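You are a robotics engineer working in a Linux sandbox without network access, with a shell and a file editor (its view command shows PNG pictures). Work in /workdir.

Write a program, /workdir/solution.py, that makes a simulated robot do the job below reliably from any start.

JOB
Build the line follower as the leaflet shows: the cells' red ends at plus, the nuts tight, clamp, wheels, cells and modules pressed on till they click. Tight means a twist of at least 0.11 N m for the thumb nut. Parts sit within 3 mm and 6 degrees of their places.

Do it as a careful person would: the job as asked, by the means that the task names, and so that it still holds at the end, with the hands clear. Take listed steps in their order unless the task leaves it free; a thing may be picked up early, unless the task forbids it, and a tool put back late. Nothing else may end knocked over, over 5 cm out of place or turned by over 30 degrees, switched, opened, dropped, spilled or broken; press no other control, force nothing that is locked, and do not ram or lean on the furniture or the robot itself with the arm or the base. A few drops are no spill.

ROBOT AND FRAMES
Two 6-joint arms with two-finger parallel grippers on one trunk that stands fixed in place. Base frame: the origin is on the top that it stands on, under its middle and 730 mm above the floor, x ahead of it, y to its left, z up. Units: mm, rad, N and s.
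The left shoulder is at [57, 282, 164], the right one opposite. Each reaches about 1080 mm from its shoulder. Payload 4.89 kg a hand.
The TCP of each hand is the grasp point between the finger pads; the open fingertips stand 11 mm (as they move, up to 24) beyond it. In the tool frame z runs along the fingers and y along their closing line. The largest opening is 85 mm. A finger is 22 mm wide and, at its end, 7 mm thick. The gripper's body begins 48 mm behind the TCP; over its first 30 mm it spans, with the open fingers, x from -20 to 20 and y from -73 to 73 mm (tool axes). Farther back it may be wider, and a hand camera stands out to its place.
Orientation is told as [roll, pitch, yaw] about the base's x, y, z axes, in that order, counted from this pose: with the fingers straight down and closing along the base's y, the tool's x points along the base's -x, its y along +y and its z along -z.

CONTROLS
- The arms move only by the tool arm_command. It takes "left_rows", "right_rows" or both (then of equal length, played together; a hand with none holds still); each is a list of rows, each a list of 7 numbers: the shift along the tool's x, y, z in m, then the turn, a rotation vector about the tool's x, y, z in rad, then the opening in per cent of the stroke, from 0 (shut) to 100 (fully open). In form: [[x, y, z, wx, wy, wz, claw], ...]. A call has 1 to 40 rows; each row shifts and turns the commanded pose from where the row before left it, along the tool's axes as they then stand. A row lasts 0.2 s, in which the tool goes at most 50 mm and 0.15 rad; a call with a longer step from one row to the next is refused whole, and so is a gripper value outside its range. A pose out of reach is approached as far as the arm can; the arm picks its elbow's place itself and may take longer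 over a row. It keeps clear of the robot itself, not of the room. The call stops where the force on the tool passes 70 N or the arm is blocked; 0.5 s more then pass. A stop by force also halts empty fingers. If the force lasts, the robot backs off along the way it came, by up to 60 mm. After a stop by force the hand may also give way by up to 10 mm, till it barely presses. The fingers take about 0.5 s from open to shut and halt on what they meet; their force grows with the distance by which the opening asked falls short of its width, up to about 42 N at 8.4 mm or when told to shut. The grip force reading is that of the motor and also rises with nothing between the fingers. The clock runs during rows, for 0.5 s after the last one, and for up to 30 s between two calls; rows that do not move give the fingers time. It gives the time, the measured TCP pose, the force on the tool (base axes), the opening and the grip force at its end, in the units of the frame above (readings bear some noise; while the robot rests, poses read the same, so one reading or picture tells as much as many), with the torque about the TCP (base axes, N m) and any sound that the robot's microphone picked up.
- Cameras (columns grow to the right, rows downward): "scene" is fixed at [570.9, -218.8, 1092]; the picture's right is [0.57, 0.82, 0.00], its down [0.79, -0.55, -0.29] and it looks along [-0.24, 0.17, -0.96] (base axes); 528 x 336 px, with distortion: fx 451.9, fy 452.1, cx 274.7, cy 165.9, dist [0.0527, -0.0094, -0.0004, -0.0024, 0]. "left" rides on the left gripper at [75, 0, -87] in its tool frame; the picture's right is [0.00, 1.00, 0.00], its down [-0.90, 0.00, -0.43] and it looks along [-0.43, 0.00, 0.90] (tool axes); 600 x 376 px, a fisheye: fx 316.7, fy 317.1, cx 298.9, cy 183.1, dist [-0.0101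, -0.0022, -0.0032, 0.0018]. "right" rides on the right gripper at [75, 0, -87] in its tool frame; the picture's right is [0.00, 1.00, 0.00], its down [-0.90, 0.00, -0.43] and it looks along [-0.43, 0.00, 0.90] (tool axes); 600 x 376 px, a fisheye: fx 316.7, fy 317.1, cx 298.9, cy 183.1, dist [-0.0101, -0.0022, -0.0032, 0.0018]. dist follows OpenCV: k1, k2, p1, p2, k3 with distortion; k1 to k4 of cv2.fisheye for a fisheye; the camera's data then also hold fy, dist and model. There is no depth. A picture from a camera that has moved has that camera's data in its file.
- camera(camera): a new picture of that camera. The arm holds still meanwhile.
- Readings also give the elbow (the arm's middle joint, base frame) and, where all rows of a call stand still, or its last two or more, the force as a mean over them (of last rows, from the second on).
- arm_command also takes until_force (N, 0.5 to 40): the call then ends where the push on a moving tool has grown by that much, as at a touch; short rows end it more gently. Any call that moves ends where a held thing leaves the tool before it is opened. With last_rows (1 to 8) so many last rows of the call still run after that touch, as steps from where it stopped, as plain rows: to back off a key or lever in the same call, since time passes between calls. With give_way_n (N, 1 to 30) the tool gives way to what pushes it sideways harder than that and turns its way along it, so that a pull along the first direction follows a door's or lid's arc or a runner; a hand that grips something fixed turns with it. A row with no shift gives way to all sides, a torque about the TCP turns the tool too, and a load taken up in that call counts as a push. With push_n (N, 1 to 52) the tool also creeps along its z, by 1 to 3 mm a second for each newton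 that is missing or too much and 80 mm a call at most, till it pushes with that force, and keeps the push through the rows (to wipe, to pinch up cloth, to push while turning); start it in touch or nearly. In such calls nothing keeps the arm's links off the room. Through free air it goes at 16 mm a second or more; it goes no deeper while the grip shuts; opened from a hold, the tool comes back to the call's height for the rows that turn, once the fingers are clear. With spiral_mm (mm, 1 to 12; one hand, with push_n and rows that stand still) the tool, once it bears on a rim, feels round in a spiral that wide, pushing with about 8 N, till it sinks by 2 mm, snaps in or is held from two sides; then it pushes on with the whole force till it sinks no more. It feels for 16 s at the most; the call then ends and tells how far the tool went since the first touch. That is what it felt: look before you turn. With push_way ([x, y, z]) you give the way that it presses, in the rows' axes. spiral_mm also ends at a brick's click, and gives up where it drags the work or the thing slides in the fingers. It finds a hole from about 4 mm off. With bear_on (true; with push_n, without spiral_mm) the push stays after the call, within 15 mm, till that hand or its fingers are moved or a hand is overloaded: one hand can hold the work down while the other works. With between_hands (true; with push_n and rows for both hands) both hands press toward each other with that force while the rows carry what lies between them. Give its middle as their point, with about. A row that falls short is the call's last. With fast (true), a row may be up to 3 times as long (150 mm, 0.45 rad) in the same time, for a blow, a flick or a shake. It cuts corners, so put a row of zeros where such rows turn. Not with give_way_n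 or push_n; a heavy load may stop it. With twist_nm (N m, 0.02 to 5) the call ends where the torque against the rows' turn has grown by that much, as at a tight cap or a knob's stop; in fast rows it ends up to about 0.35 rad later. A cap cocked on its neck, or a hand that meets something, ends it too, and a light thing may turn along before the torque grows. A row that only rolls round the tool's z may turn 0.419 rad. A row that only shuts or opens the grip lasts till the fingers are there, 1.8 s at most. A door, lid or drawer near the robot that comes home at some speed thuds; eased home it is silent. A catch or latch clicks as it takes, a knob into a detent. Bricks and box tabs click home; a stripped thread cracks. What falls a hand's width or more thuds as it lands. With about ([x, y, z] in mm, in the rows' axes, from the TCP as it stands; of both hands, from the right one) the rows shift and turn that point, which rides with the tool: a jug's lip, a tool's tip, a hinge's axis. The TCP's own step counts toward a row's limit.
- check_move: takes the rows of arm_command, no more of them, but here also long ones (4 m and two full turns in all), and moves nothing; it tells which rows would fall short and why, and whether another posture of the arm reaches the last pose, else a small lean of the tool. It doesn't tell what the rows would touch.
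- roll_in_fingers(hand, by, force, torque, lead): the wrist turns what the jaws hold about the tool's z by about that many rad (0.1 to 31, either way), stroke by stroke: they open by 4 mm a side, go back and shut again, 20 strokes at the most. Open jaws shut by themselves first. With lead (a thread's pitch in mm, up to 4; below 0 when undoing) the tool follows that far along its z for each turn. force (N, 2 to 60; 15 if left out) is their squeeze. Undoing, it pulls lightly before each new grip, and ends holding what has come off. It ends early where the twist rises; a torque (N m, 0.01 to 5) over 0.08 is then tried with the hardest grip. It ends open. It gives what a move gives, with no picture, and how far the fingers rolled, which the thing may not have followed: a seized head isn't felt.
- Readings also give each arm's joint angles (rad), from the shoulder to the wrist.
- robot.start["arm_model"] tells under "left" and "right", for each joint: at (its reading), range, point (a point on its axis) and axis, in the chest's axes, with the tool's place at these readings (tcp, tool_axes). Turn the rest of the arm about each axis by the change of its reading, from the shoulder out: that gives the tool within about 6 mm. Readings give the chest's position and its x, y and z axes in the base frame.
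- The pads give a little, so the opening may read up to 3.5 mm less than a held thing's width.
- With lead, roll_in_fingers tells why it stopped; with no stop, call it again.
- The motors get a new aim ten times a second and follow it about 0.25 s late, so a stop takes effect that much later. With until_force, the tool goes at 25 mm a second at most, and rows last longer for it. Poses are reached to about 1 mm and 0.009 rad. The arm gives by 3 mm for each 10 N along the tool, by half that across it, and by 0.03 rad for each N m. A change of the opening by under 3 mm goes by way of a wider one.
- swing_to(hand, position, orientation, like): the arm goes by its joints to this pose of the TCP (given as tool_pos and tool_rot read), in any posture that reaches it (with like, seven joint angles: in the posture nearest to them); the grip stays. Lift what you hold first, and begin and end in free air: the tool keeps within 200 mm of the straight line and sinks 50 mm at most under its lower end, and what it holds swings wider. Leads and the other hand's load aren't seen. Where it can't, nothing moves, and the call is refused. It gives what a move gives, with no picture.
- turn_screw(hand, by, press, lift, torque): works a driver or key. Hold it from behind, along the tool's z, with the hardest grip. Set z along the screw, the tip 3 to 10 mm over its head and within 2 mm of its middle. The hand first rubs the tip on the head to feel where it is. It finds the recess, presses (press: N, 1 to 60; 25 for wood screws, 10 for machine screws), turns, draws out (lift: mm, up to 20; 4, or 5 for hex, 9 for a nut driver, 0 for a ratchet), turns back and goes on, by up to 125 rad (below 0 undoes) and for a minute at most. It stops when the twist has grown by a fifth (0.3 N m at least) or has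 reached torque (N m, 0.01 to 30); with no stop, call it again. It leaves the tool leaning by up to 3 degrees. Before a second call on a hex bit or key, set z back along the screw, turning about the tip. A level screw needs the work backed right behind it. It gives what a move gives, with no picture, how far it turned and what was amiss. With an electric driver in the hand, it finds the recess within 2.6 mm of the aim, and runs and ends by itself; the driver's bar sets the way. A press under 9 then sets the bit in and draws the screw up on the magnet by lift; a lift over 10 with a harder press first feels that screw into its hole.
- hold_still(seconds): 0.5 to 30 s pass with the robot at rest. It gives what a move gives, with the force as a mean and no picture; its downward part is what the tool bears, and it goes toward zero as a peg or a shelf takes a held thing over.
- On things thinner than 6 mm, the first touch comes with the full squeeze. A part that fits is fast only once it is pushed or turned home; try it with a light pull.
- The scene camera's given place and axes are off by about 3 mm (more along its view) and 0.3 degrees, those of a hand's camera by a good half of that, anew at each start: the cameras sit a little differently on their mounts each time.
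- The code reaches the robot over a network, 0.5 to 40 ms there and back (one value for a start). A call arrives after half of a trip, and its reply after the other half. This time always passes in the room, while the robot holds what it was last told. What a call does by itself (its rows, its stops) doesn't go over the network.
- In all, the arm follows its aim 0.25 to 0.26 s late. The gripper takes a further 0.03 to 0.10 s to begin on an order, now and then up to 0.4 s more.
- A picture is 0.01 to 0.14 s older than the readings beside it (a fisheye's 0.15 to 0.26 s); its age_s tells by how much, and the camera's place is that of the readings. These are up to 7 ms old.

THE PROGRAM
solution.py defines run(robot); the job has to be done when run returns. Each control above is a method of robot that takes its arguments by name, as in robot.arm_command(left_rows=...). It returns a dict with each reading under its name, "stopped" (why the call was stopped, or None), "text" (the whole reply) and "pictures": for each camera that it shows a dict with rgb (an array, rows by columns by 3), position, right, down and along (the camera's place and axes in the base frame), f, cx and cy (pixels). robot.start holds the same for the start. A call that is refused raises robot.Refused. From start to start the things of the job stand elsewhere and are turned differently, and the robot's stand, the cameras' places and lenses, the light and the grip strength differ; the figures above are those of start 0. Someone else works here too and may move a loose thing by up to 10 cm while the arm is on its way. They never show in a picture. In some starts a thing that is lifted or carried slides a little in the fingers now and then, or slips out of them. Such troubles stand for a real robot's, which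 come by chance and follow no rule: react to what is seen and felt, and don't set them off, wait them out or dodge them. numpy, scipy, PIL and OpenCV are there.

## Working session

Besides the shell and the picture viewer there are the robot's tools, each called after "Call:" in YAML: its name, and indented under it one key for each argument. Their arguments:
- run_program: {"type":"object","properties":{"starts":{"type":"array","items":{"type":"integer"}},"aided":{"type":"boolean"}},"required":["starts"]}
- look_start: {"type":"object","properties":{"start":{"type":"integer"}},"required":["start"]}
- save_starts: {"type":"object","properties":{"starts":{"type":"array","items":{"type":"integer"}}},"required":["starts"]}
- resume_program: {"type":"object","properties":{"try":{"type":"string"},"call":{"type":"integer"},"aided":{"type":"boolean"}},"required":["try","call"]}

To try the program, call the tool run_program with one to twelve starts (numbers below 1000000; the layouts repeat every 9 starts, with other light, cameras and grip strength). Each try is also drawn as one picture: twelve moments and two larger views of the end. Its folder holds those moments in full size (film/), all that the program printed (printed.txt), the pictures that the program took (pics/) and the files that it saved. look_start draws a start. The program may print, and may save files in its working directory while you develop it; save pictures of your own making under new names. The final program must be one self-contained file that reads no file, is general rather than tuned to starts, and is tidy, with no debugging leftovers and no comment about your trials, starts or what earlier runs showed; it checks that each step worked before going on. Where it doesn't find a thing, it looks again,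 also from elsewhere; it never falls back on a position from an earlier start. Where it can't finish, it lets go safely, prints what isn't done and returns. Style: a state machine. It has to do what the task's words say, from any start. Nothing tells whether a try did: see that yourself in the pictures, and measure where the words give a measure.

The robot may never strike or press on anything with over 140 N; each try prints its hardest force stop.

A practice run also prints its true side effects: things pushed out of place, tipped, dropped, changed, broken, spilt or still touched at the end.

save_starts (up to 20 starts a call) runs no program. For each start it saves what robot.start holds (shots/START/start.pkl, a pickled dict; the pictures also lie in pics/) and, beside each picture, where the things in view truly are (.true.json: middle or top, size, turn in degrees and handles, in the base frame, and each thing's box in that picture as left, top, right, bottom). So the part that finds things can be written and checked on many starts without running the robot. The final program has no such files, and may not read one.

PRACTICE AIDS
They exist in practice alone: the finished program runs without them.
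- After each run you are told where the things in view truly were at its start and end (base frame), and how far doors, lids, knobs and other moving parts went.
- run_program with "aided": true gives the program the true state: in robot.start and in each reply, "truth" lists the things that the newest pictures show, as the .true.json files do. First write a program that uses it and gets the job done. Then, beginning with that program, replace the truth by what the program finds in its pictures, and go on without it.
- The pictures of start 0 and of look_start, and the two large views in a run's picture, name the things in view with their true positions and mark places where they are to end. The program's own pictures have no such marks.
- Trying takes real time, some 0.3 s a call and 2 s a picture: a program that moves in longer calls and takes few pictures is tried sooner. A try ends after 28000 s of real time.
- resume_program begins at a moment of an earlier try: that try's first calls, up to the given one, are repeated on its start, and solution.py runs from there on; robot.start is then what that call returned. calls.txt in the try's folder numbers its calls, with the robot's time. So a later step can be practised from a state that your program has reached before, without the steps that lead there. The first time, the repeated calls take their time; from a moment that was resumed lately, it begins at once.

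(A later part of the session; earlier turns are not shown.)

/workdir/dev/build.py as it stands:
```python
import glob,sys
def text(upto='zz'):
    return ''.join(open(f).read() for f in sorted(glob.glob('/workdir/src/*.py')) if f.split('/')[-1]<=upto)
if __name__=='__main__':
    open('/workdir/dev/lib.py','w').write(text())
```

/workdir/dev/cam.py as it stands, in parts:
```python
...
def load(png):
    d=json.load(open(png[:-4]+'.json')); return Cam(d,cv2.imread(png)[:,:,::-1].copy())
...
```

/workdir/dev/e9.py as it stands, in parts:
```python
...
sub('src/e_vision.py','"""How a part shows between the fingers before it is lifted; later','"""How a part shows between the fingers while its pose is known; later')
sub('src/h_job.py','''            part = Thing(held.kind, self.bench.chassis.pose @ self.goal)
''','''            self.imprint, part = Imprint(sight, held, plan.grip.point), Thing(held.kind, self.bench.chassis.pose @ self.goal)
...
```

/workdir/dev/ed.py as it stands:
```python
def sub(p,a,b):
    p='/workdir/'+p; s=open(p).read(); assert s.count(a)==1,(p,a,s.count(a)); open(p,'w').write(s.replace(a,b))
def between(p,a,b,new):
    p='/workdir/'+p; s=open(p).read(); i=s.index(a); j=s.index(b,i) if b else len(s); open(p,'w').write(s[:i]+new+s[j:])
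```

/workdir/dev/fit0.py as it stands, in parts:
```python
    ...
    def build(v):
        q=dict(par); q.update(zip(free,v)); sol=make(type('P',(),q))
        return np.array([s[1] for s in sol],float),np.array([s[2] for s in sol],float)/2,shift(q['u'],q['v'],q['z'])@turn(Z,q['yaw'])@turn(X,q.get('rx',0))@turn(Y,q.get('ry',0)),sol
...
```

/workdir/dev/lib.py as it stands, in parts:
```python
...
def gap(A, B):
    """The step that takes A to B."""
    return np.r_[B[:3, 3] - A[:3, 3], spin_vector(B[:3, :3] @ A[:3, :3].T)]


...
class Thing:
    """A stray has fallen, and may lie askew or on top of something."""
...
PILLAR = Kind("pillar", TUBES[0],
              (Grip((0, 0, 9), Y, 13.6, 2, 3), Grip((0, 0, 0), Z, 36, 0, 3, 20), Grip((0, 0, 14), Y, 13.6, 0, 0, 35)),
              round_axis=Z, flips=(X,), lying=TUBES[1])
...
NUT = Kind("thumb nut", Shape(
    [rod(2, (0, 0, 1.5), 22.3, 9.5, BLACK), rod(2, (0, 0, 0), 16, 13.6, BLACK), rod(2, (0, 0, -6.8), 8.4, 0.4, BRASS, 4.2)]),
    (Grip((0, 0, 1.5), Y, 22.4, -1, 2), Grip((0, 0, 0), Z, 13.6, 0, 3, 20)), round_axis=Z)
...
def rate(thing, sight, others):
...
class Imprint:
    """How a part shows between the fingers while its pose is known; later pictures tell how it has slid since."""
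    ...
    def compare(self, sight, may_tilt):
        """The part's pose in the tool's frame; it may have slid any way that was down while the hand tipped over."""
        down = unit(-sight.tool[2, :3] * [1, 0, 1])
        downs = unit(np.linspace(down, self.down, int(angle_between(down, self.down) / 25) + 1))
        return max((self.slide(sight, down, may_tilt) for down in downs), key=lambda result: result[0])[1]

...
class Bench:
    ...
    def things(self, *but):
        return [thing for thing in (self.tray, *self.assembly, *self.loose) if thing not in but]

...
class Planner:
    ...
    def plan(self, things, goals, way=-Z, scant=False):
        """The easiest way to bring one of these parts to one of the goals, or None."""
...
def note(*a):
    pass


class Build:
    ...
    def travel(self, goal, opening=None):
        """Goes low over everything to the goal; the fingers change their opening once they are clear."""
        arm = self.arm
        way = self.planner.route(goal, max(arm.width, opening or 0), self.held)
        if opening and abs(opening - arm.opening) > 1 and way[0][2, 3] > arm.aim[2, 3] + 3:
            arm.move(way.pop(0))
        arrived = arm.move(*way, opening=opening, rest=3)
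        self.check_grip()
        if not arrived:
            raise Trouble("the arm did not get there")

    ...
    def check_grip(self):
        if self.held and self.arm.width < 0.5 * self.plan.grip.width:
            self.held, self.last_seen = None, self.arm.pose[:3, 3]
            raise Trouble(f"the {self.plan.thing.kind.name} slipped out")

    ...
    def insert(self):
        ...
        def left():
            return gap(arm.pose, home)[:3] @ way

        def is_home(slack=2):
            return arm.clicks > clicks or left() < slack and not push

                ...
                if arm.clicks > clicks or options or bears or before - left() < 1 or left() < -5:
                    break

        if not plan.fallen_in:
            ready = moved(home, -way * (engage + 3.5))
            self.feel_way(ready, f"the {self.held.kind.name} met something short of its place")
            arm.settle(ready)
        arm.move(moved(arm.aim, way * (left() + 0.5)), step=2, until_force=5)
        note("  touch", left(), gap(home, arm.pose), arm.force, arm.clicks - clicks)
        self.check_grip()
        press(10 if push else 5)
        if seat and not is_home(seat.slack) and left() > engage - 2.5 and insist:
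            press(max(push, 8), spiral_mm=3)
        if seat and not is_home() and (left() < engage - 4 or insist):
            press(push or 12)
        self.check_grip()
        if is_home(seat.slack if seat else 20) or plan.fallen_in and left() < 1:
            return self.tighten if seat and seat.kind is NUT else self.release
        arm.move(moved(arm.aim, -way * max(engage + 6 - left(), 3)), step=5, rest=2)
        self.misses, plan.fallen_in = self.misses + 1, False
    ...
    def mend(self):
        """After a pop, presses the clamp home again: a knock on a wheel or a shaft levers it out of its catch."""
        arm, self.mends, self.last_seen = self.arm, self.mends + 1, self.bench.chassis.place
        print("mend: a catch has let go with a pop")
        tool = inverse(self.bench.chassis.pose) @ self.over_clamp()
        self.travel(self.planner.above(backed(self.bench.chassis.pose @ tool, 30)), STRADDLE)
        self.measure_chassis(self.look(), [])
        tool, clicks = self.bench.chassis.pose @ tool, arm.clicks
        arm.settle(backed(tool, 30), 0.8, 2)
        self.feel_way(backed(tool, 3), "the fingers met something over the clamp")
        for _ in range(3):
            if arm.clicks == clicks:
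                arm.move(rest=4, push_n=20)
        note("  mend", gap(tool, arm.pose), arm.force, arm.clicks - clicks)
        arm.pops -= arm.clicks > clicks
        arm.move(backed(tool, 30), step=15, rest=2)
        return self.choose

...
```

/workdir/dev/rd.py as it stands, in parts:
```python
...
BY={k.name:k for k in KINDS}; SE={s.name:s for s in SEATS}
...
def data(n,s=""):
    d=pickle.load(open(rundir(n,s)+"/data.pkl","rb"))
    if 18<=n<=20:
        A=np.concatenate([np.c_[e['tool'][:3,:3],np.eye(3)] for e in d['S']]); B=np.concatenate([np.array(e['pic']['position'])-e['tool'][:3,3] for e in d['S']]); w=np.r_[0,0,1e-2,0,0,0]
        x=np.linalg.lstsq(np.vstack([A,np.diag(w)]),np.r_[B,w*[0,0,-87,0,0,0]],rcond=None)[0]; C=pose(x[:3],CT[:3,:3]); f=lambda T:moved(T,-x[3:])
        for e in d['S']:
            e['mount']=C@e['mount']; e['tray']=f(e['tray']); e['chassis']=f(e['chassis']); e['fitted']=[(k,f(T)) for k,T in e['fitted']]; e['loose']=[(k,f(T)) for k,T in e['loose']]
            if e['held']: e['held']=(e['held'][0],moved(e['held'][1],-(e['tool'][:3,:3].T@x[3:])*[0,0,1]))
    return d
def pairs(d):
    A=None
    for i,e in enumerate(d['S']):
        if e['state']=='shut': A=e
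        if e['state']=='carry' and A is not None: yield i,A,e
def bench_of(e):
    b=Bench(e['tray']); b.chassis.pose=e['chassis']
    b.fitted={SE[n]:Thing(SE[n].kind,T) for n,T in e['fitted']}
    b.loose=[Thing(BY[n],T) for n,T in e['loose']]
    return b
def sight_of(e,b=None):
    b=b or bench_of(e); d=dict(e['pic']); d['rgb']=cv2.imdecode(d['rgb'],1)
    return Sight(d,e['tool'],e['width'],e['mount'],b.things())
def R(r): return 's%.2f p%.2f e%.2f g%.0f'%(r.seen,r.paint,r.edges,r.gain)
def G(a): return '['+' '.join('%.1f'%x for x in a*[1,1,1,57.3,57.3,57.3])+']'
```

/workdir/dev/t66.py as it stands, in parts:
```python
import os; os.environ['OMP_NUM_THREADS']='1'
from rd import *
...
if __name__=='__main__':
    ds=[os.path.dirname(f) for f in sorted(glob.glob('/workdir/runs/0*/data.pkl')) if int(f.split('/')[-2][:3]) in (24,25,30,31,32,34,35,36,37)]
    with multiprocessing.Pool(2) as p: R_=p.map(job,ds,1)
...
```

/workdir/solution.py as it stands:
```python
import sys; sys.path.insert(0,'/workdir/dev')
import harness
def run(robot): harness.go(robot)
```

Call:
run_program:
  starts: [119,76,78,79,80,81,82,83]
  aided: true

```text
start 119: the program ran to its end; ended at 1788 s after 1028 calls; force stops 0; side effects: none; picture: runs/039_start119/film.png
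truly, at the start (base frame, mm): drive motor middle [274.0, -100.0, 20.0], turned 135.0 degrees; drive motor middle [553.0, 179.0, 20.0], turned 135.0 degrees; top deck middle [152.0, -138.0, 17.0], turned 45.0 degrees; deck pillar middle [244.0, -279.0, 27.0], turned 45.0 degrees; deck pillar middle [281.0, -243.0, 27.0], turned 45.0 degrees; deck pillar middle [317.0, -206.0, 27.0], turned 45.0 degrees; deck pillar middle [354.0, -169.0, 27.0], turned 45.0 degrees; motor clamp middle [539.0, 352.0, 14.0], turned 45.0 degrees; drive wheel middle [196.0, -30.0, 37.0], turned 135.0 degrees; drive wheel middle [482.0, 257.0, 37.0], turned 135.0 degrees; robot cell middle [578.0, 313.0, 18.0], turned 45.0 degrees; robot cell middle [617.0, 274.0, 18.0], turned -135.0 degrees; line sensor middle [407.0, -117.0, 15.0], turned 45.0 degrees; thumb nut middle [633.0, 88.0, 16.0], turned 45.0 degrees; thumb nut middle [670.0, 125.0, 16.0], turned 45.0 degrees; thumb nut middle [706.0, 162.0, 16.0], turned 45.0 degrees
truly, at the end (base frame, mm): drive motor middle [350.0, 46.0, 39.0], turned 135.0 degrees; drive motor middle [406.0, 103.0, 39.0], turned 135.0 degrees; top deck middle [399.0, 53.0, 71.0], turned 45.0 degrees; deck pillar middle [476.0, 24.0, 46.0], turned 70.0 degrees; deck pillar middle [428.0, -23.0, 46.0], turned 95.0 degrees; deck pillar middle [324.0, 81.0, 46.0], turned 73.0 degrees; deck pillar middle [371.0, 129.0, 46.0], turned 37.0 degrees; motor clamp middle [378.0, 74.0, 56.0], turned 45.0 degrees; drive wheel middle [324.0, 48.0, 39.0], turned 135.0 degrees; drive wheel middle [404.0, 128.0, 39.0], turned 135.0 degrees; robot cell middle [415.0, 37.0, 39.0], turned 45.0 degrees; robot cell middle [437.0, 16.0, 40.0], turned 45.0 degrees;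 line sensor middle [469.0, -16.0, 34.0], turned 45.0 degrees; thumb nut middle [323.0, 81.0, 75.0], turned 62.0 degrees; thumb nut middle [476.0, 25.0, 75.0], turned 24.0 degrees; thumb nut middle [371.0, 129.0, 75.0], turned 43.0 degrees
carry: the clamp slipped out
insert: the clamp does not go into its place
carry: the wheel slipped out
carry: the wheel slipped out
carry: the cell slipped out
carry: the pillar slipped out
carry: the pillar slipped out
The line follower is built.

start 76: the program ran to its end; ended at 1789 s after 978 calls; force stops 0; side effects: none; picture: runs/039_start76/film.png
truly, at the start (base frame, mm): drive motor middle [203.0, -171.0, 20.0], turned 135.0 degrees; drive motor middle [482.0, 108.0, 20.0], turned 135.0 degrees; top deck middle [81.0, -209.0, 17.0], turned 45.0 degrees; deck pillar middle [173.0, -350.0, 27.0], turned 45.0 degrees; deck pillar middle [210.0, -313.0, 27.0], turned 45.0 degrees; deck pillar middle [247.0, -276.0, 27.0], turned 45.0 degrees; deck pillar middle [284.0, -240.0, 27.0], turned 45.0 degrees; motor clamp middle [468.0, 281.0, 14.0], turned 45.0 degrees; drive wheel middle [125.0, -100.0, 37.0], turned 135.0 degrees; drive wheel middle [411.0, 186.0, 37.0], turned 135.0 degrees; robot cell middle [508.0, 242.0, 18.0], turned 45.0 degrees; robot cell middle [547.0, 203.0, 18.0], turned -135.0 degrees; line sensor middle [336.0, -187.0, 15.0], turned 45.0 degrees; thumb nut middle [562.0, 18.0, 16.0], turned 45.0 degrees; thumb nut middle [599.0, 54.0, 16.0], turned 45.0 degrees; thumb nut middle [636.0, 91.0, 16.0], turned 45.0 degrees
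truly, at the end (base frame, mm): drive motor middle [279.0, -25.0, 39.0], turned 135.0 degrees; drive motor middle [334.0, 32.0, 39.0], turned 135.0 degrees; top deck middle [329.0, -19.0, 71.0], turned 45.0 degrees; deck pillar middle [405.0, -46.0, 46.0], turned 68.0 degrees; deck pillar middle [357.0, -95.0, 46.0], turned 44.0 degrees; motor clamp middle [307.0, 3.0, 56.0], turned 46.0 degrees; drive wheel middle [253.0, -23.0, 39.0], turned -42.0 degrees; drive wheel middle [332.0, 57.0, 39.0], turned 136.0 degrees; robot cell middle [344.0, -33.0, 39.0], turned 46.0 degrees; robot cell middle [366.0, -55.0, 39.0], turned 46.0 degrees; line sensor middle [398.0, -87.0, 34.0], turned 46.0 degrees; thumb nut middle [300.0, 58.0, 75.0], turned 37.0 degrees; thumb nut middle [252.0, 10.0, 75.0], turned 46.0 degrees; thumb nut middle [405.0, -46.0, 75.0], turned 16.0 degrees; thumb nut middle [357.0, -94.0, 75.0], turned 5.0 degrees; robot controller middle [329.0, -19.0, 79.0], turned 46.0 degrees
carry: the arm did not get there
carry: the wheel slipped out
carry: the arm did not get there
carry: the wheel slipped out
carry: the line sensor slipped out
carry: the cell slipped out
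carry: the cell slipped out
carry: the motor driver slipped out
The line follower is built.

start 78: the program ran to its end; ended at 555 s after 358 calls; force stops 3, the hardest at 80 N; side effects: none; picture: runs/039_start78/film.png
truly, at the start (base frame, mm): drive motor middle [203.0, -171.0, 20.0], turned 135.0 degrees; drive motor middle [482.0, 108.0, 20.0], turned 135.0 degrees; top deck middle [81.0, -209.0, 17.0], turned 45.0 degrees; deck pillar middle [173.0, -350.0, 27.0], turned 45.0 degrees; deck pillar middle [210.0, -313.0, 27.0], turned 45.0 degrees; deck pillar middle [247.0, -276.0, 27.0], turned 45.0 degrees; deck pillar middle [284.0, -240.0, 27.0], turned 45.0 degrees; motor clamp middle [468.0, 281.0, 14.0], turned 45.0 degrees; drive wheel middle [125.0, -100.0, 37.0], turned 135.0 degrees; drive wheel middle [411.0, 186.0, 37.0], turned 135.0 degrees; robot cell middle [508.0, 242.0, 18.0], turned 45.0 degrees; robot cell middle [547.0, 203.0, 18.0], turned -135.0 degrees; line sensor middle [336.0, -187.0, 15.0], turned 45.0 degrees; thumb nut middle [562.0, 18.0, 16.0], turned 45.0 degrees; thumb nut middle [599.0, 54.0, 16.0], turned 45.0 degrees; thumb nut middle [636.0, 91.0, 16.0], turned 45.0 degrees
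truly, at the end (base frame, mm): drive motor middle [256.0, -111.0, 37.0], turned 169.0 degrees; drive motor middle [279.0, -39.0, 44.0], turned 168.0 degrees; top deck middle [81.0, -209.0, 17.0], turned 45.0 degrees; deck pillar middle [173.0, -350.0, 27.0], turned 45.0 degrees; deck pillar middle [210.0, -313.0, 27.0], turned 45.0 degrees; deck pillar middle [247.0, -276.0, 27.0], turned 45.0 degrees; deck pillar middle [284.0, -240.0, 27.0], turned 45.0 degrees; motor clamp middle [277.0, -83.0, 60.0], turned 48.0 degrees; drive wheel middle [233.0, -124.0, 37.0], turned 169.0 degrees; drive wheel middle [332.0, 48.0, 37.0], turned 133.0 degrees; robot cell middle [427.0, 36.0, 18.0], turned 45.0 degrees; robot cell middle [547.0, 203.0, 18.0], turned -135.0 degrees; line sensor middle [398.0, -103.0, 47.0], turned 79.0 degrees; thumb nut middle [562.0, 18.0, 16.0], turned 45.0 degrees; thumb nut middle [599.0, 55.0, 16.0], turned 45.0 degrees; thumb nut middle [636.0, 91.0, 16.0], turned 45.0 degrees
grasp: the motor slipped out
carry: the cell slipped out
insert: the cell slipped out
insert: the cell does not go into its place
insert: the cell met something short of its place
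insert: the cell met something short of its place
insert: the cell met something short of its place
carry: the arm did not get there
carry: the arm did not get there
carry: the arm did not get there
Not done: cell 1, cell 2, pillar 1, pillar 2, pillar 3, pillar 4, top deck, thumb nut 1, thumb nut 2, thumb nut 3, thumb nut 4, sonar, motor driver, controller, a part that has popped out of its catch

start 79: the program ran to its end; ended at 1684 s after 969 calls; force stops 0; side effects: none; picture: runs/039_start79/film.png
truly, at the start (base frame, mm): drive motor middle [203.0, -171.0, 20.0], turned 135.0 degrees; drive motor middle [482.0, 108.0, 20.0], turned 135.0 degrees; top deck middle [81.0, -209.0, 17.0], turned 45.0 degrees; deck pillar middle [173.0, -350.0, 27.0], turned 45.0 degrees; deck pillar middle [210.0, -313.0, 27.0], turned 45.0 degrees; deck pillar middle [247.0, -276.0, 27.0], turned 45.0 degrees; deck pillar middle [284.0, -240.0, 27.0], turned 45.0 degrees; motor clamp middle [468.0, 281.0, 14.0], turned 45.0 degrees; drive wheel middle [125.0, -100.0, 37.0], turned 135.0 degrees; drive wheel middle [411.0, 186.0, 37.0], turned 135.0 degrees; robot cell middle [508.0, 242.0, 18.0], turned 45.0 degrees; robot cell middle [547.0, 203.0, 18.0], turned -135.0 degrees; line sensor middle [336.0, -187.0, 15.0], turned 45.0 degrees; thumb nut middle [562.0, 18.0, 16.0], turned 45.0 degrees; thumb nut middle [599.0, 54.0, 16.0], turned 45.0 degrees; thumb nut middle [636.0, 91.0, 16.0], turned 45.0 degrees
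truly, at the end (base frame, mm): drive motor middle [279.0, -23.0, 39.0], turned 135.0 degrees; drive motor middle [335.0, 32.0, 39.0], turned 135.0 degrees; top deck middle [328.0, -18.0, 71.0], turned 45.0 degrees; deck pillar middle [405.0, -45.0, 46.0], turned 67.0 degrees; deck pillar middle [357.0, -93.0, 46.0], turned 49.0 degrees; deck pillar middle [300.0, 59.0, 46.0], turned -135.0 degrees; deck pillar middle [253.0, 11.0, 46.0], turned 68.0 degrees; motor clamp middle [308.0, 4.0, 56.0], turned 45.0 degrees; drive wheel middle [254.0, -22.0, 39.0], turned 135.0 degrees; drive wheel middle [333.0, 58.0, 39.0], turned 135.0 degrees; robot cell middle [344.0, -33.0, 39.0], turned 45.0 degrees; robot cell middle [366.0, -55.0, 39.0], turned 44.0 degrees; line sensor middle [398.0, -87.0, 34.0], turned 45.0 degrees; thumb nut middle [253.0, 11.0, 75.0], turned 55.0 degrees; thumb nut middle [405.0, -46.0, 75.0], turned 19.0 degrees; thumb nut middle [301.0, 59.0, 75.0], turned 42.0 degrees
carry: the clamp slipped out
carry: the wheel slipped out
carry: the line sensor slipped out
carry: the cell has slid too far in the fingers
inspect: a pose is out of reach
carry: the cell slipped out
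carry: the controller slipped out
carry: the controller slipped out
The line follower is built.

start 80: the program ran to its end; ended at 1514 s after 846 calls; force stops 0; side effects: none; picture: runs/039_start80/film.png
truly, at the start (base frame, mm): drive motor middle [203.0, -171.0, 20.0], turned 135.0 degrees; drive motor middle [482.0, 108.0, 20.0], turned 135.0 degrees; top deck middle [81.0, -209.0, 17.0], turned 45.0 degrees; deck pillar middle [173.0, -350.0, 27.0], turned 45.0 degrees; deck pillar middle [210.0, -313.0, 27.0], turned 45.0 degrees; deck pillar middle [247.0, -276.0, 27.0], turned 45.0 degrees; deck pillar middle [284.0, -240.0, 27.0], turned 45.0 degrees; motor clamp middle [468.0, 281.0, 14.0], turned 45.0 degrees; drive wheel middle [125.0, -100.0, 37.0], turned 135.0 degrees; drive wheel middle [411.0, 186.0, 37.0], turned 135.0 degrees; robot cell middle [508.0, 242.0, 18.0], turned 45.0 degrees; robot cell middle [547.0, 203.0, 18.0], turned -135.0 degrees; line sensor middle [336.0, -187.0, 15.0], turned 45.0 degrees; thumb nut middle [562.0, 18.0, 16.0], turned 45.0 degrees; thumb nut middle [599.0, 54.0, 16.0], turned 45.0 degrees; thumb nut middle [636.0, 91.0, 16.0], turned 45.0 degrees
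truly, at the end (base frame, mm): drive motor middle [278.0, -23.0, 39.0], turned 135.0 degrees; drive motor middle [334.0, 32.0, 39.0], turned 135.0 degrees; top deck middle [328.0, -17.0, 71.0], turned 45.0 degrees; deck pillar middle [404.0, -45.0, 46.0], turned 68.0 degrees; deck pillar middle [356.0, -94.0, 46.0], turned 115.0 degrees; deck pillar middle [300.0, 59.0, 46.0], turned -153.0 degrees; deck pillar middle [252.0, 12.0, 46.0], turned 66.0 degrees; motor clamp middle [307.0, 4.0, 56.0], turned 45.0 degrees; drive wheel middle [253.0, -22.0, 39.0], turned 135.0 degrees; drive wheel middle [332.0, 58.0, 39.0], turned 135.0 degrees; robot cell middle [344.0, -33.0, 39.0], turned 44.0 degrees; robot cell middle [366.0, -55.0, 39.0], turned 45.0 degrees; line sensor middle [397.0, -87.0, 34.0], turned 44.0 degrees; thumb nut middle [300.0, 59.0, 75.0], turned 23.0 degrees; thumb nut middle [356.0, -94.0, 75.0], turned -3.0 degrees; thumb nut middle [252.0, 11.0, 75.0], turned 40.0 degrees
carry: the motor slipped out
carry: the wheel slipped out
carry: the line sensor slipped out
carry: the cell slipped out
carry: the pillar slipped out
carry: the motor driver slipped out
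The line follower is built.

start 81: the program ran to its end; ended at 1649 s after 922 calls; force stops 0; side effects: none; picture: runs/039_start81/film.png
truly, at the start (base frame, mm): drive motor middle [203.0, -171.0, 20.0], turned 135.0 degrees; drive motor middle [482.0, 108.0, 20.0], turned 135.0 degrees; top deck middle [81.0, -209.0, 17.0], turned 45.0 degrees; deck pillar middle [173.0, -350.0, 27.0], turned 45.0 degrees; deck pillar middle [210.0, -313.0, 27.0], turned 45.0 degrees; deck pillar middle [247.0, -276.0, 27.0], turned 45.0 degrees; deck pillar middle [284.0, -240.0, 27.0], turned 45.0 degrees; motor clamp middle [468.0, 281.0, 14.0], turned 45.0 degrees; drive wheel middle [125.0, -100.0, 37.0], turned 135.0 degrees; drive wheel middle [411.0, 186.0, 37.0], turned 135.0 degrees; robot cell middle [508.0, 242.0, 18.0], turned 45.0 degrees; robot cell middle [547.0, 203.0, 18.0], turned -135.0 degrees; line sensor middle [336.0, -187.0, 15.0], turned 45.0 degrees; thumb nut middle [562.0, 18.0, 16.0], turned 45.0 degrees; thumb nut middle [599.0, 54.0, 16.0], turned 45.0 degrees; thumb nut middle [636.0, 91.0, 16.0], turned 45.0 degrees
truly, at the end (base frame, mm): drive motor middle [279.0, -25.0, 39.0], turned 135.0 degrees; drive motor middle [334.0, 32.0, 39.0], turned 135.0 degrees; top deck middle [329.0, -18.0, 71.0], turned 46.0 degrees; deck pillar middle [405.0, -45.0, 46.0], turned 70.0 degrees; deck pillar middle [357.0, -94.0, 46.0], turned 23.0 degrees; motor clamp middle [307.0, 3.0, 56.0], turned 45.0 degrees; drive wheel middle [253.0, -23.0, 39.0], turned -30.0 degrees; drive wheel middle [332.0, 58.0, 39.0], turned 139.0 degrees; robot cell middle [344.0, -33.0, 39.0], turned 46.0 degrees; robot cell middle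 [366.0, -55.0, 40.0], turned 45.0 degrees; line sensor middle [398.0, -87.0, 34.0], turned 45.0 degrees; thumb nut middle [252.0, 10.0, 75.0], turned 47.0 degrees; thumb nut middle [357.0, -94.0, 75.0], turned 0.0 degrees; thumb nut middle [300.0, 58.0, 75.0], turned 20.0 degrees; thumb nut middle [405.0, -46.0, 75.0], turned 7.0 degrees; robot controller middle [329.0, -18.0, 79.0], turned 46.0 degrees
carry: the motor slipped out
carry: the motor slipped out
carry: the arm did not get there
carry: the wheel slipped out
carry: the arm did not get there
carry: the wheel slipped out
carry: the line sensor slipped out
carry: the cell slipped out
carry: the cell slipped out
carry: the sonar slipped out
The line follower is built.

start 82: the program ran to its end; ended at 1071 s after 522 calls; force stops 0; side effects: none; picture: runs/039_start82/film.png
truly, at the start (base frame, mm): drive motor middle [203.0, -171.0, 20.0], turned 135.0 degrees; drive motor middle [482.0, 108.0, 20.0], turned 135.0 degrees; top deck middle [81.0, -209.0, 17.0], turned 45.0 degrees; deck pillar middle [173.0, -350.0, 27.0], turned 45.0 degrees; deck pillar middle [210.0, -313.0, 27.0], turned 45.0 degrees; deck pillar middle [247.0, -276.0, 27.0], turned 45.0 degrees; deck pillar middle [284.0, -240.0, 27.0], turned 45.0 degrees; motor clamp middle [468.0, 281.0, 14.0], turned 45.0 degrees; drive wheel middle [125.0, -100.0, 37.0], turned 135.0 degrees; drive wheel middle [411.0, 186.0, 37.0], turned 135.0 degrees; robot cell middle [508.0, 242.0, 18.0], turned 45.0 degrees; robot cell middle [547.0, 203.0, 18.0], turned -135.0 degrees; line sensor middle [336.0, -187.0, 15.0], turned 45.0 degrees; thumb nut middle [562.0, 18.0, 16.0], turned 45.0 degrees; thumb nut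 middle [599.0, 54.0, 16.0], turned 45.0 degrees; thumb nut middle [636.0, 91.0, 16.0], turned 45.0 degrees
truly, at the end (base frame, mm): drive motor middle [279.0, -24.0, 39.0], turned 136.0 degrees; drive motor middle [334.0, 32.0, 39.0], turned 135.0 degrees; top deck middle [81.0, -209.0, 17.0], turned 45.0 degrees; deck pillar middle [173.0, -350.0, 27.0], turned 45.0 degrees; deck pillar middle [372.0, -76.0, 34.0], turned 136.0 degrees; deck pillar middle [300.0, 59.0, 46.0], turned -136.0 degrees; deck pillar middle [252.0, 10.0, 46.0], turned 68.0 degrees; motor clamp middle [307.0, 3.0, 56.0], turned 46.0 degrees; drive wheel middle [253.0, -22.0, 39.0], turned 136.0 degrees; drive wheel middle [333.0, 58.0, 39.0], turned 135.0 degrees; robot cell middle [344.0, -33.0, 40.0], turned 47.0 degrees; robot cell middle [367.0, -55.0, 39.0], turned 46.0 degrees; line sensor middle [399.0, -86.0, 34.0], turned 46.0 degrees; thumb nut middle [562.0, 18.0, 16.0], turned 45.0 degrees; thumb nut middle [599.0, 54.0, 16.0], turned 45.0 degrees; thumb nut middle [636.0, 91.0, 16.0], turned 45.0 degrees
carry: the motor slipped out
carry: the cell slipped out
carry: the pillar slipped out
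choose: there is no way to take the pillar 3
/workdir/dev/harness.py:19: UserWarning: Gimbal lock detected. Setting third angle to zero since it is not possible to uniquely determine all angles.
  print(' ',*map(fmt,a),file=F,flush=True)
choose: there is no way to take the pillar 3
choose: there is no way to take the pillar 3
choose: there is no way to take the pillar 3
choose: there is no way to take the pillar 3
choose: there is no way to take the pillar 3
choose: there is no way to take the pillar 3
choose: there is no way to take the pillar 3
Not done: pillar 3, pillar 4, top deck, thumb nut 1, thumb nut 2, thumb nut 3, thumb nut 4, sonar, motor driver, controller

start 83: the program ran to its end; ended at 1984 s after 1125 calls; force stops 0; side effects: lf sonar on the floor; picture: runs/039_start83/film.png
truly, at the start (base frame, mm): drive motor middle [274.0, -100.0, 20.0], turned 135.0 degrees; drive motor middle [553.0, 179.0, 20.0], turned 135.0 degrees; top deck middle [152.0, -138.0, 17.0], turned 45.0 degrees; deck pillar middle [244.0, -279.0, 27.0], turned 45.0 degrees; deck pillar middle [281.0, -243.0, 27.0], turned 45.0 degrees; deck pillar middle [317.0, -206.0, 27.0], turned 45.0 degrees; deck pillar middle [354.0, -169.0, 27.0], turned 45.0 degrees; motor clamp middle [539.0, 352.0, 14.0], turned 45.0 degrees; drive wheel middle [196.0, -30.0, 37.0], turned 135.0 degrees; drive wheel middle [482.0, 257.0, 37.0], turned 135.0 degrees; robot cell middle [578.0, 313.0, 18.0], turned 45.0 degrees; robot cell middle [617.0, 274.0, 18.0], turned -135.0 degrees; line sensor middle [407.0, -117.0, 15.0], turned 45.0 degrees; thumb nut middle [633.0, 88.0, 16.0], turned 45.0 degrees; thumb nut middle [670.0, 125.0, 16.0], turned 45.0 degrees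; thumb nut middle [706.0, 162.0, 16.0], turned 45.0 degrees
truly, at the end (base frame, mm): drive motor middle [349.0, 47.0, 39.0], turned 135.0 degrees; drive motor middle [406.0, 103.0, 39.0], turned 135.0 degrees; top deck middle [400.0, 54.0, 71.0], turned 45.0 degrees; deck pillar middle [476.0, 25.0, 46.0], turned 41.0 degrees; deck pillar middle [427.0, -23.0, 46.0], turned 53.0 degrees; deck pillar middle [372.0, 130.0, 46.0], turned 35.0 degrees; deck pillar middle [323.0, 82.0, 46.0], turned 69.0 degrees; motor clamp middle [378.0, 74.0, 56.0], turned 44.0 degrees; drive wheel middle [324.0, 49.0, 39.0], turned 135.0 degrees; drive wheel middle [404.0, 129.0, 39.0], turned 135.0 degrees; robot cell middle [415.0, 38.0, 39.0], turned 45.0 degrees; robot cell middle [437.0, 16.0, 39.0], turned 45.0 degrees; line sensor middle [468.0, -16.0, 34.0], turned 45.0 degrees; thumb nut middle [371.0, 130.0, 75.0], turned -174.0 degrees; thumb nut middle [323.0, 82.0, 75.0], turned 41.0 degrees; thumb nut middle [475.0, 25.0, 75.0], turned 21.0 degrees
carry: the wheel slipped out
carry: the cell slipped out
carry: the cell slipped out
inspect: the pillar 4 is not in its place
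carry: the thumb nut slipped out
carry: the sonar slipped out
survey: not every sonar was found
survey: not every sonar was found
survey: not every sonar was found
survey: not every sonar was found
survey: not every sonar was found
survey: not every sonar was found
survey: not every sonar was found
survey: not every sonar was found
Not done: sonar, motor driver, controller
```

```bash
cd /workdir; cp dev/solution_v2.py solution.py; sed -n '/choose cell 1/,$p' runs/039_start78/log.txt | grep -v -E "hunt|seeds" | cut -c1-170 | head -90; grep -B6 -A3 "grasp: the motor slipped" runs/039_start78/log.txt | cut -c1-170
```

```text
choose cell 1 t=305 real=340 call=191 pic=48
  plan seat cell(531.4 -188.1 17.4 | -0 0 -1) w 18.4 lean 0 0
  hover cell(529.8 -188.0 17.4 | 0 0 -0) s1.00 p0.95 e0.89 g9077
  shut 18.2 [-0.1 -0.8 0.3 -0.1 -0.0 -0.3]
  DROP cell 9 19 [96.7 9.5 86.0]
     move failed 200 [-52.0 -84.9 -24.5 -0.1 0.1 0.0] the held thing left the tool [0.8 -0.1 0.3] [0.7 0.3 1.8 122.8 90.0 -3.9]
!! carry: the cell slipped out
recover cell 1 t=322 real=360 call=200 pic=50
search cell 1 t=328 real=365 call=205 pic=51
  found cell(350.6 -236.6 18.4 | 0 0 1)
choose cell 1 t=345 real=395 call=213 pic=55
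  plan seat cell(350.6 -236.6 17.4 | 0 0 1) w 18.4 lean 0 0
  hover cell(351.0 -236.4 17.4 | -0 0 1) s1.00 p0.95 e0.87 g8495
  shut 18.6 [0.2 0.1 0.1 -0.1 -0.1 0.2]
  imprint 0.17 0.78 0.78
  in hand [0.1 0.0 6.3 0.0 -1.2 0.0]
   true slide [-0.1 -0.1 5.8] tilt 5 2
  chassis [0.2 0.3 0.0 -0.0 0.0 -0.0] s0.54 p0.85 e0.81 g63425
    touch 6.4 [-0.0 -0.3 6.4 -0.0 0.1 -0.0] [-0.5 1.2 3.6] 1
!! insert: the cell slipped out
recover cell 1 t=381 real=435 call=228 pic=58
search cell 1 t=387 real=440 call=233 pic=59
  found cell(219.1 -267.1 40.0 | 0 0 -0)
choose cell 1 t=404 real=475 call=241 pic=63
  plan seat cell(219.1 -267.1 40.0 | 0 0 -0) w 18.4 lean 10 10
  hover cell(218.5 -267.3 40.0 | 0 0 -0) s0.91 p0.89 e0.86 g7664
  shut 18.3 [0.5 0.1 -0.1 0.4 -0.3 -0.1]
    touch 1.2 [-0.6 -0.1 1.2 0.4 0.0 0.1] [0.6 1.1 3.1] 0
    press 10 1.2 [-0.5 -0.1 1.2 0.3 0.1 0.0] [-2.4 1.0 10.4] 0
    press 20 1.1 [-0.5 -0.1 1.1 0.3 -0.1 0.0] [-4.8 0.6 20.7] 0
     move failed 252 [0.6 0.3 7.9 0.1 -0.1 0.1] None [-0.6 0.0 -3.0] [0.6 0.1 2.3 148.3 88.2 -8.1]
  imprint 0.81 0.81 0.80
  in hand [0.0 0.0 0.0 0.0 0.0 0.0]
  chassis [1.1 0.7 -0.0 0.0 -0.0 0.4] s0.56 p0.35 e0.11 g14835
    touch 5.0 [0.9 -0.7 5.0 0.0 -0.7 0.0] [-1.1 -0.2 -0.5] 0
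    press 10 4.2 [0.8 -0.7 4.2 -0.3 -0.8 0.1] [-2.7 0.6 9.1] 0
    press 20 3.9 [0.9 -0.6 3.9 -0.4 -1.0 0.0] [-2.7 -1.0 20.7] 0
     move failed 260 [0.4 -1.0 9.0 0.3 -1.0 -0.1] None [0.1 -0.2 -2.3] [0.6 0.1 2.3 148.9 88.4 -8.3]
  imprint 0.76 0.76 0.76
  in hand [0.0 0.0 0.0 0.0 0.0 0.0]
  chassis [0.1 -0.0 0.0 -0.0 -0.0 -0.2] s0.57 p0.29 e0.10 g10630
    touch 4.9 [-0.1 -0.6 4.9 -0.0 -0.2 0.4] [-1.5 0.8 -1.8] 0
    press 10 4.2 [0.0 -0.9 4.2 -0.1 -0.4 0.3] [-4.2 -2.4 7.7] 0
    press 20 3.8 [0.1 -0.9 3.8 0.1 -0.6 0.4] [-5.4 0.1 16.5] 0
     move failed 271 [0.3 -0.1 7.8 0.7 -0.4 0.2] None [-0.3 0.4 -1.7] [0.6 0.1 2.3 148.2 88.6 -8.3]
  imprint 0.74 0.74 0.76
  in hand [0.0 0.0 0.0 0.0 0.0 0.0]
  chassis [0.9 0.8 -0.0 0.0 -0.0 -0.2] s0.57 p0.30 e0.06 g10941
    touch 7.1 [0.0 -0.7 7.1 -0.2 0.0 -0.1] [-0.0 0.6 -2.5] 0
    press 10 3.2 [0.2 -1.0 3.2 -0.3 -0.5 -0.1] [-5.4 -3.0 8.1] 0
    press 10 3.2 [0.3 -0.9 3.2 -0.3 -0.5 -0.1] [-4.5 -2.1 7.8] 0
    press 20 2.7 [0.3 -1.0 2.7 -0.3 -0.7 -0.0] [-3.3 -1.3 17.3] 0
     move failed 283 [0.1 -0.1 7.6 0.2 -0.6 0.1] None [-0.9 0.6 -3.0] [0.6 0.1 2.3 148.7 88.5 -7.7]
!! insert: the cell does not go into its place
recover cell 1 t=477 real=599 call=283 pic=68
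put_back cell 1 t=477 real=599 call=283 pic=68
     call 284 arm_command ['heard: pop, pop']
  imprint 0.64 0.64 0.67
  in hand [0.0 0.0 0.0 0.0 0.0 0.0]
  chassis [0.0 -0.3 -0.0 0.0 -0.0 0.1] s0.14 p0.03 e0.00 g-3318
!! insert: the cell met something short of its place
recover cell 1 t=482 real=612 call=287 pic=69
put_back cell 1 t=482 real=612 call=287 pic=69
  imprint 0.68 0.68 0.69
  in hand [0.0 0.0 0.0 0.0 0.0 0.0]
  chassis [0.0 -0.4 -0.0 0.0 0.0 0.1] s0.12 p0.00 e0.09 g-2814
!! insert: the cell met something short of its place
recover cell 1 t=486 real=621 call=291 pic=70
put_back cell 1 t=486 real=621 call=291 pic=70
     call 292 arm_command ['heard: pop']
  imprint 0.10 0.18 0.29
  in hand [0.0 0.0 0.0 0.0 0.0 0.0]
   true slide [9.5 0.1 -5.3] tilt 1 22
  chassis [-0.0 0.0 0.0 -0.0 0.0 0.0] s0.02 p0.00 e0.00 g-2008
!! insert: the cell met something short of its place
recover cell 1 t=493 real=632 call=295 pic=71
put_back cell 1 t=493 real=632 call=295 pic=71
     call 296 arm_command ['stopped in row 15 (right hand): the force on the tool passed its limit at 76 N (the readings are from after the stop); the commanded pose is n
     move failed 296 [-10.2 -2.3 -27.7 -2.1 2.0 0.0] stopped in row 15 (right hand): the force on the tool passed its limit at 76 N (the readings are from after the stop)
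!! carry: the arm did not get there
recover cell 1 t=496 real=636 call=296 pic=71
put_back cell 1 t=496 real=636 call=296 pic=71
     call 297 arm_command ['stopped in row 5 (right hand): the force on the tool passed its limit at 78 N (the readings are from after the stop); the commanded pose is no
     move failed 297 [-8.6 0.9 -27.8 0.2 1.1 -0.2] stopped in row 5 (right hand): the force on the tool passed its limit at 78 N (the readings are from after the stop); t
!! carry: the arm did not get there
recover cell 1 t=498 real=639 call=297 pic=71
put_back cell 1 t=498 real=639 call=297 pic=71
     call 298 arm_command ['stopped in row 5 (right hand): the force on the tool passed its limit at 80 N (the readings are from after the stop); the commanded pose is no
     move failed 298 [-5.1 0.5 -27.4 -0.4 0.2 -0.3] stopped in row 5 (right hand): the force on the tool passed its limit at 80 N (the readings are from after the stop); 
!! carry: the arm did not get there
  found pillar(-124.6 -369.3 26.6 | -0 -0 -40)
  found pillar(-72.9 -369.1 26.6 | -0 0 -45)
choose first motor t=54 real=62 call=30 pic=14
  plan seat motor(31.7 -264.2 19.5 | -0 0 -0) w 18.8 lean 0 0
  hover motor(29.9 -263.6 19.5 | 0 0 -0) s1.00 p0.90 e0.73 g8873
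  shut 18.8 [-0.1 -0.8 0.6 0.1 0.4 -0.1]
!! grasp: the motor slipped out
recover first motor t=68 real=77 call=39 pic=16
search first motor t=74 real=83 call=44 pic=17
  seeds [199.7 -157.1 20.0] [211.7 -173.1 60.0] [91.7 -53.1 96.0] [285.0 -18.3 43.7]
```

```bash
cd /workdir; grep -E "DROP (sonar|pillar)" runs/039_start8[23]/log.txt; sed -n '/choose clamp/,/choose first wheel/p' runs/039_start119/log.txt | grep -v -E "hunt|seeds|chassis" | cut -c1-130 | head -48; echo ....; sed -n '/choose cell 1/,/choose cell 2/p' runs/039_start79/log.txt | grep -v -E "hunt|seeds|chassis" | cut -c1-130 | head -30; echo ...; grep -B9 -A7 "pillar 4 is not" runs/039_start83/log.txt | grep -v -E "hunt|seeds" | cut -c1-130
```

```text
runs/039_start82/log.txt:  DROP pillar 13 16 [-27.8 -67.0 106.8]
runs/039_start83/log.txt:  DROP sonar 8 12 [-0.0 -62.3 101.5]
choose clamp t=114 real=131 call=74 pic=22
  plan seat clamp(630.9 -132.0 13.8 | -0 0 -0) w 18 lean 10 10
  hover clamp(630.4 -131.9 13.8 | -0 0 -0) s1.00 p0.93 e0.96 g11190
  shut 18.0 [0.1 0.8 -0.1 0.3 -0.2 -0.2]
  DROP clamp 5 20 [197.0 89.1 85.3]
     move failed 83 [-106.5 -177.9 -11.8 0.1 -0.3 -0.2] the held thing left the tool [0.0 0.1 -1.2] [0.8 0.7 1.3 122.5 90.3 3.0]
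!! carry: the clamp slipped out
recover clamp t=131 real=145 call=83 pic=24
search clamp t=136 real=150 call=88 pic=25
  found clamp(558.1 -131.4 18.1 | 90 -0 150)
choose clamp t=153 real=177 call=96 pic=29
  plan aside clamp(558.1 -131.4 17.8 | -90 0 -30) w 10 lean 10 10
  hover clamp(558.4 -131.4 17.7 | -90 0 -30) s1.00 p0.99 e0.96 g7312
  shut 10.2 [0.3 -0.0 -1.2 -0.1 -0.0 0.2]
  imprint 0.91 1.03 1.02
  in hand [-0.3 0.0 2.0 0.0 0.0 0.0]
   true slide [-0.6 0.2 1.7] tilt 90 90
    touch 0.3 [-0.1 -0.7 0.3 -0.1 -0.5 0.1] [-0.4 1.1 3.0] 0
    press 5 0.2 [-0.1 -0.6 0.2 -0.2 -0.5 0.1] [-0.5 -0.2 3.8] 0
search clamp t=199 real=219 call=116 pic=32
  found clamp(210.5 -234.4 18.2 | 90 -0 102)
choose clamp t=218 real=252 call=124 pic=36
  plan aside clamp(210.5 -234.4 17.8 | 90 -0 102) w 10 lean 0 0
  hover clamp(210.4 -234.0 17.7 | 90 0 102) s1.00 p0.98 e0.96 g7362
  shut 9.8 [-0.4 0.0 -0.0 -0.1 0.1 0.1]
  imprint 0.64 0.64 0.63
  in hand [0.0 0.0 0.0 0.0 0.0 0.0]
    touch -0.0 [-0.5 1.0 -0.0 -0.1 0.1 -0.0] [0.3 -0.7 0.4] 0
    press 5 -0.1 [-0.5 1.0 -0.1 -0.1 0.1 -0.0] [-1.6 -0.3 4.0] 0
search clamp t=263 real=291 call=146 pic=39
  found clamp(450.0 -250.5 18.4 | 90 -0 13)
choose clamp t=280 real=317 call=154 pic=43
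  plan seat clamp(450.0 -250.5 17.8 | 90 -0 13) w 80 lean 50 40
  hover clamp(449.8 -250.3 17.7 | 90 -0 13) s1.00 p0.87 e0.91 g10528
  shut 80.3 [0.1 -0.1 -0.8 -0.2 -0.3 -0.1]
  imprint 0.53 1.14 1.18
  imprint 0.62 1.15 1.22
  imprint 0.69 1.21 1.27
  imprint 0.69 0.69 1.20
  in hand [-6.6 0.0 15.5 0.0 14.1 0.0]
   true slide [0.8 0.3 1.5] tilt 90 180
    touch -0.3 [-0.1 -0.1 -0.3 0.3 -0.2 -0.2] [0.1 -0.4 0.5] 0
    press 10 -1.6 [0.3 -0.4 -1.6 0.4 -0.1 -0.2] [-3.3 -0.1 10.0] 0
    press 10 -1.5 [0.4 -0.6 -1.5 0.4 -0.0 -0.3] [-0.8 1.3 8.6] 0
    press 20 -1.8 [0.7 -0.9 -1.8 0.6 -0.1 -0.3] [-0.6 1.6 18.3] 0
     move failed 174 [1.8 0.5 7.0 0.0 0.4 0.0] None [0.2 0.5 -0.4] [0.4 0.5 1.9 106.1 41.3 -126.4]
  imprint 1.03 1.03 1.02
  in hand [0.0 0.0 0.0 0.0 0.0 0.0]
....
choose cell 1 t=385 real=439 call=220 pic=59
  plan seat cell(530.8 -188.1 17.7 | 0 0 -0) w 18.4 lean 0 0
  hover cell(529.7 -187.8 17.7 | 0 0 -0) s1.00 p0.95 e0.91 g8997
  shut 18.3 [-0.0 0.1 0.7 -0.2 -0.0 0.1]
  imprint 0.95 0.95 0.94
  in hand [0.0 0.0 0.0 0.0 0.0 0.0]
    touch 12.2 [0.5 0.3 12.2 -0.1 -0.2 0.0] [-0.1 0.3 -0.4] 0
    press 10 5.3 [0.7 0.3 5.3 0.3 0.0 0.0] [-4.2 -1.0 4.5] 0
    press 10 4.1 [0.8 0.2 4.1 0.3 0.1 0.0] [-5.7 -1.3 8.9] 0
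    press 10 4.0 [0.8 0.2 4.0 0.3 0.0 0.0] [-3.7 0.9 10.4] 0
    press 20 1.7 [1.3 0.1 1.7 0.3 -0.1 0.0] [-3.9 0.4 15.4] 0
    press 20 -0.2 [2.1 0.2 -0.2 0.3 -0.1 0.0] [-4.7 0.6 17.3] 0
    press 20 -1.8 [2.3 0.1 -1.8 0.4 -0.3 -0.0] [-3.2 1.5 17.0] 0
    press 20 -3.6 [2.2 -0.1 -3.6 0.4 -0.3 -0.0] [-1.4 2.1 16.8] 0
  imprint 0.39 0.39 0.57
  in hand [0.0 0.0 -5.2 0.0 -20.0 0.0]
   true slide [2.6 0.8 -9.3] tilt 0 11
!! carry: the cell has slid too far in the fingers
recover cell 1 t=422 real=503 call=246 pic=63
put_back cell 1 t=422 real=503 call=246 pic=63
  imprint 0.38 0.38 0.37
  in hand [0.0 0.0 0.0 0.0 0.0 0.0]
   true slide [2.2 0.1 -9.1] tilt 0 9
    touch 5.3 [0.7 -0.3 5.3 -0.1 -0.1 -0.3] [-0.1 -0.2 -0.3] 0
    press 5 5.1 [0.6 -0.2 5.1 -0.0 -0.1 -0.3] [-1.4 -0.4 5.0] 0
!! inspect: a pose is out of reach
recover cell 1 t=439 real=529 call=257 pic=64
     move failed 259 [4.3 4.7 42.2 -0.1 0.1 -0.0] None [0.4 0.3 -0.4] [0.8 1.3 0.0 59.0 89.8 0.9]
choose cell 1 t=444 real=534 call=262 pic=65
  plan seat cell(529.2 -188.4 17.7 | -0 0 -1) w 18.4 lean 10 10
...
  hover pillar(-25.0 -369.6 26.8 | 0 -0 0) s1.00 p0.99 e0.65 g1316
  shut 13.7 [0.4 -0.6 0.2 -0.2 -0.0 -0.2]
  imprint 0.82 0.82
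  in hand [0.0 0.0 0.0 0.0 0.0 0.0]
  chassis [-0.2 0.1 0.0 -0.0 -0.0 -0.0] s0.54 p0.79 e0.74 g39115
    touch -0.6 [-0.2 -0.0 -0.6 -0.3 0.1 0.0] [-0.9 0.6 1.5] 0
    press 5 -0.6 [-0.1 0.0 -0.6 -0.3 0.1 0.0] [-1.5 0.5 5.3] 0
  chassis [-0.0 -0.1 -0.0 -0.0 -0.0 0.1] s0.51 p0.76 e0.75 g35931
  inspect [0.2 0.2 -0.0 -0.1 0.1 -0.0] s0.86 p0.91 e0.35 g1071
!! inspect: the pillar 4 is not in its place
recover pillar 4 t=663 real=743 call=377 pic=96
search pillar 4 t=666 real=744 call=379 pic=97
```

```bash
cd /workdir/dev; cat > e10.py <<'E'
from ed import *
sub('src/h_job.py','''        note("  touch", left(), gap(home, arm.pose), arm.force, arm.clicks - clicks)
        self.check_grip()
''','''        note("  touch", left(), gap(home, arm.pose), arm.force, arm.clicks - clicks)
        if arm.clicks == clicks:
            self.check_grip()
''')
sub('src/h_job.py','''        self.check_grip()
        if is_home(seat.slack if seat else 20) or plan.fallen_in and left() < 1:
''','''        if arm.clicks == clicks:
            self.check_grip()
        if is_home(seat.slack if seat else 20) or plan.fallen_in and left() < 2.5:
''')
E
python e10.py; python -c "
import build; open('lib.py','w').write(build.text())"
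python - <<'E'
import glob,re,numpy as np
A=[]
for f in sorted(glob.glob('/workdir/runs/0*/log.txt')):
    if int(f.split('/')[-2][:3])<24: continue
    for m in re.finditer(r'chassis \[.*\] s(\S+) p(\S+) e(\S+) g(\S+)',open(f).read()): A.append((*map(float,m.groups()),f.split('/')[-2]))
print(len(A))
for a in sorted([a for a in A if a[0]>0.25],key=lambda a:a[2])[:14]: print(a)
E
cat > t69.py <<'E'
import os; os.environ['OMP_NUM_THREADS']='1'
from rd import *
import lib,multiprocessing,sys,re
cv2.setNumThreads(1)
def job(d):
    D=pickle.load(open(d+'/data.pkl','rb')); TR=dict(D['TR']); res=[]
    H=[np.array(m.split(),float) for m in re.findall(r'in hand \[(.*?)\]',open(d+'/log.txt').read())]
    for i,A,e in pairs(D):
        kind=BY[e['held'][0]]
        if not A['held'] or A['held'][0]!=kind.name or D['S'][i-1]['state']=='carry' and np.abs(gap(A['held'][1],e['held'][1])).max()>1: continue
        b=bench_of(e); s=sight_of(e,b); held=Thing(kind,A['held'][1])
        g=min(kind.grips,key=lambda g:abs(g.width-A['width']))
        im=Imprint(sight_of(A),held,g.point); N=[]; lib.note=lambda *a:N.append(' '.join(a[1:]))
        T=im.compare(s,kind not in(PILLAR,NUT))
        if np.linalg.norm(gap(held.pose,T)*[1,1,1,30,30,30])>2:
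            tr=min(TR[i],key=lambda x:np.linalg.norm(x['centre']-(s.tool@T)[:3,3])) if TR.get(i) else None
            er=lambda P:np.linalg.norm((s.tool@P)[:3,3]-tr['centre']) if tr else -1
            r0,r1=[rate(Thing(kind,s.tool@P),s,b.things()) for P in(held.pose,T)]
            res.append(f"{d[-11:]} {i} {kind.name[:6]} {G(gap(held.pose,T))} err {er(held.pose):.0f}>{er(T):.0f} {R(r0)[6:]} > {R(r1)[6:]}")
    return res
if __name__=='__main__':
    ds=[os.path.dirname(f) for f in sorted(glob.glob('/workdir/runs/0*/data.pkl')) if int(f.split('/')[-2][:3]) in (24,25,30,31,32,34,35,36,37,39)]
    with multiprocessing.Pool(2) as p: R_=p.map(job,ds,1)
    print('\n'.join(sum(R_,[])).replace('_start','.').replace(' 0.0',' 0'))
E
python t69.py
```

```text
2839
(0.57, 0.3, 0.06, 10941.0, '039_start78')
(0.57, 0.29, 0.1, 10630.0, '039_start78')
(0.56, 0.35, 0.11, 14835.0, '039_start78')
(0.33, 0.63, 0.25, 8128.0, '030_start38')
(0.28, 0.5, 0.3, 15484.0, '031_start56')
(0.32, 0.54, 0.31, 16048.0, '031_start59')
(0.26, 0.46, 0.34, 10756.0, '025_start32')
(0.42, 0.66, 0.34, 47290.0, '036_start69')
(0.27, 0.74, 0.38, 15640.0, '035_start67')
(0.38, 0.75, 0.42, 11465.0, '034_start53')
(0.41, 0.63, 0.45, 27519.0, '030_start43')
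(0.39, 0.68, 0.46, 27852.0, '030_start43')
(0.51, 0.76, 0.47, 28541.0, '025_start28')
(0.39, 0.73, 0.47, 22413.0, '030_start44')
024.12 36 wheel [2.1 0 2.3 0 -3.3 0] err 3>1 p0.76 e0.03 g23563 > p0.97 e0.50 g33203
024.16 24 clamp [0.0 0 2.7 0 0 0] err 3>1 p0.91 e0.47 g19705 > p0.96 e0.90 g20793
024.19 33 wheel [0.5 0 2.0 0 -3.0 0] err 2>1 p0.87 e0.16 g30199 > p0.99 e0.90 g35071
030.37 45 cell [-1.2 0 -2.1 0 0.2 0] err 2>0 p0.52 e0.20 g3910 > p0.57 e0.87 g4574
034.55 39 clamp [-0.3 0 2.2 0 0 0] err 1>1 p0.93 e0.48 g19058 > p0.97 e0.90 g19942
034.55 47 wheel [0.1 0 2.2 0 -4.9 0] err 3>1 p0.81 e0.19 g27139 > p0.97 e0.54 g33120
034.62 42 cell [0.3 0 2.5 0 0 0] err 3>0 p0.61 e0.25 g7673 > p0.64 e0.86 g8890
036.55 117 motor  [0.0 0 15.2 0 0 0] err 45>38 p0.47 e0.04 g819 > p0.55 e0.43 g2284
036.77 69 pillar [-1.0 0 5.9 0 0 0] err 6>0 p0.72 e0.01 g2067 > p0.92 e0.61 g3183
037.45 98 contro [0.0 0 3.7 0 0 0] err 35>32 p0.64 e0.28 g15176 > p0.66 e0.54 g16776
39.119 45 clamp [-6.6 0 15.5 0 14.1 0] err 2>16 p0.90 e0.13 g11590 > p1.00 e0.29 g10151
039.78 57 cell [0.1 0 6.3 0 -1.2 0] err 5>1 p0.47 e0.18 g4828 > p0.60 e0.86 g7485
039.79 62 cell [0.0 0 -5.2 0 -20.0 0] err 10>5 p0.51 e0.30 g7612 > p0.65 e0.48 g10282
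```

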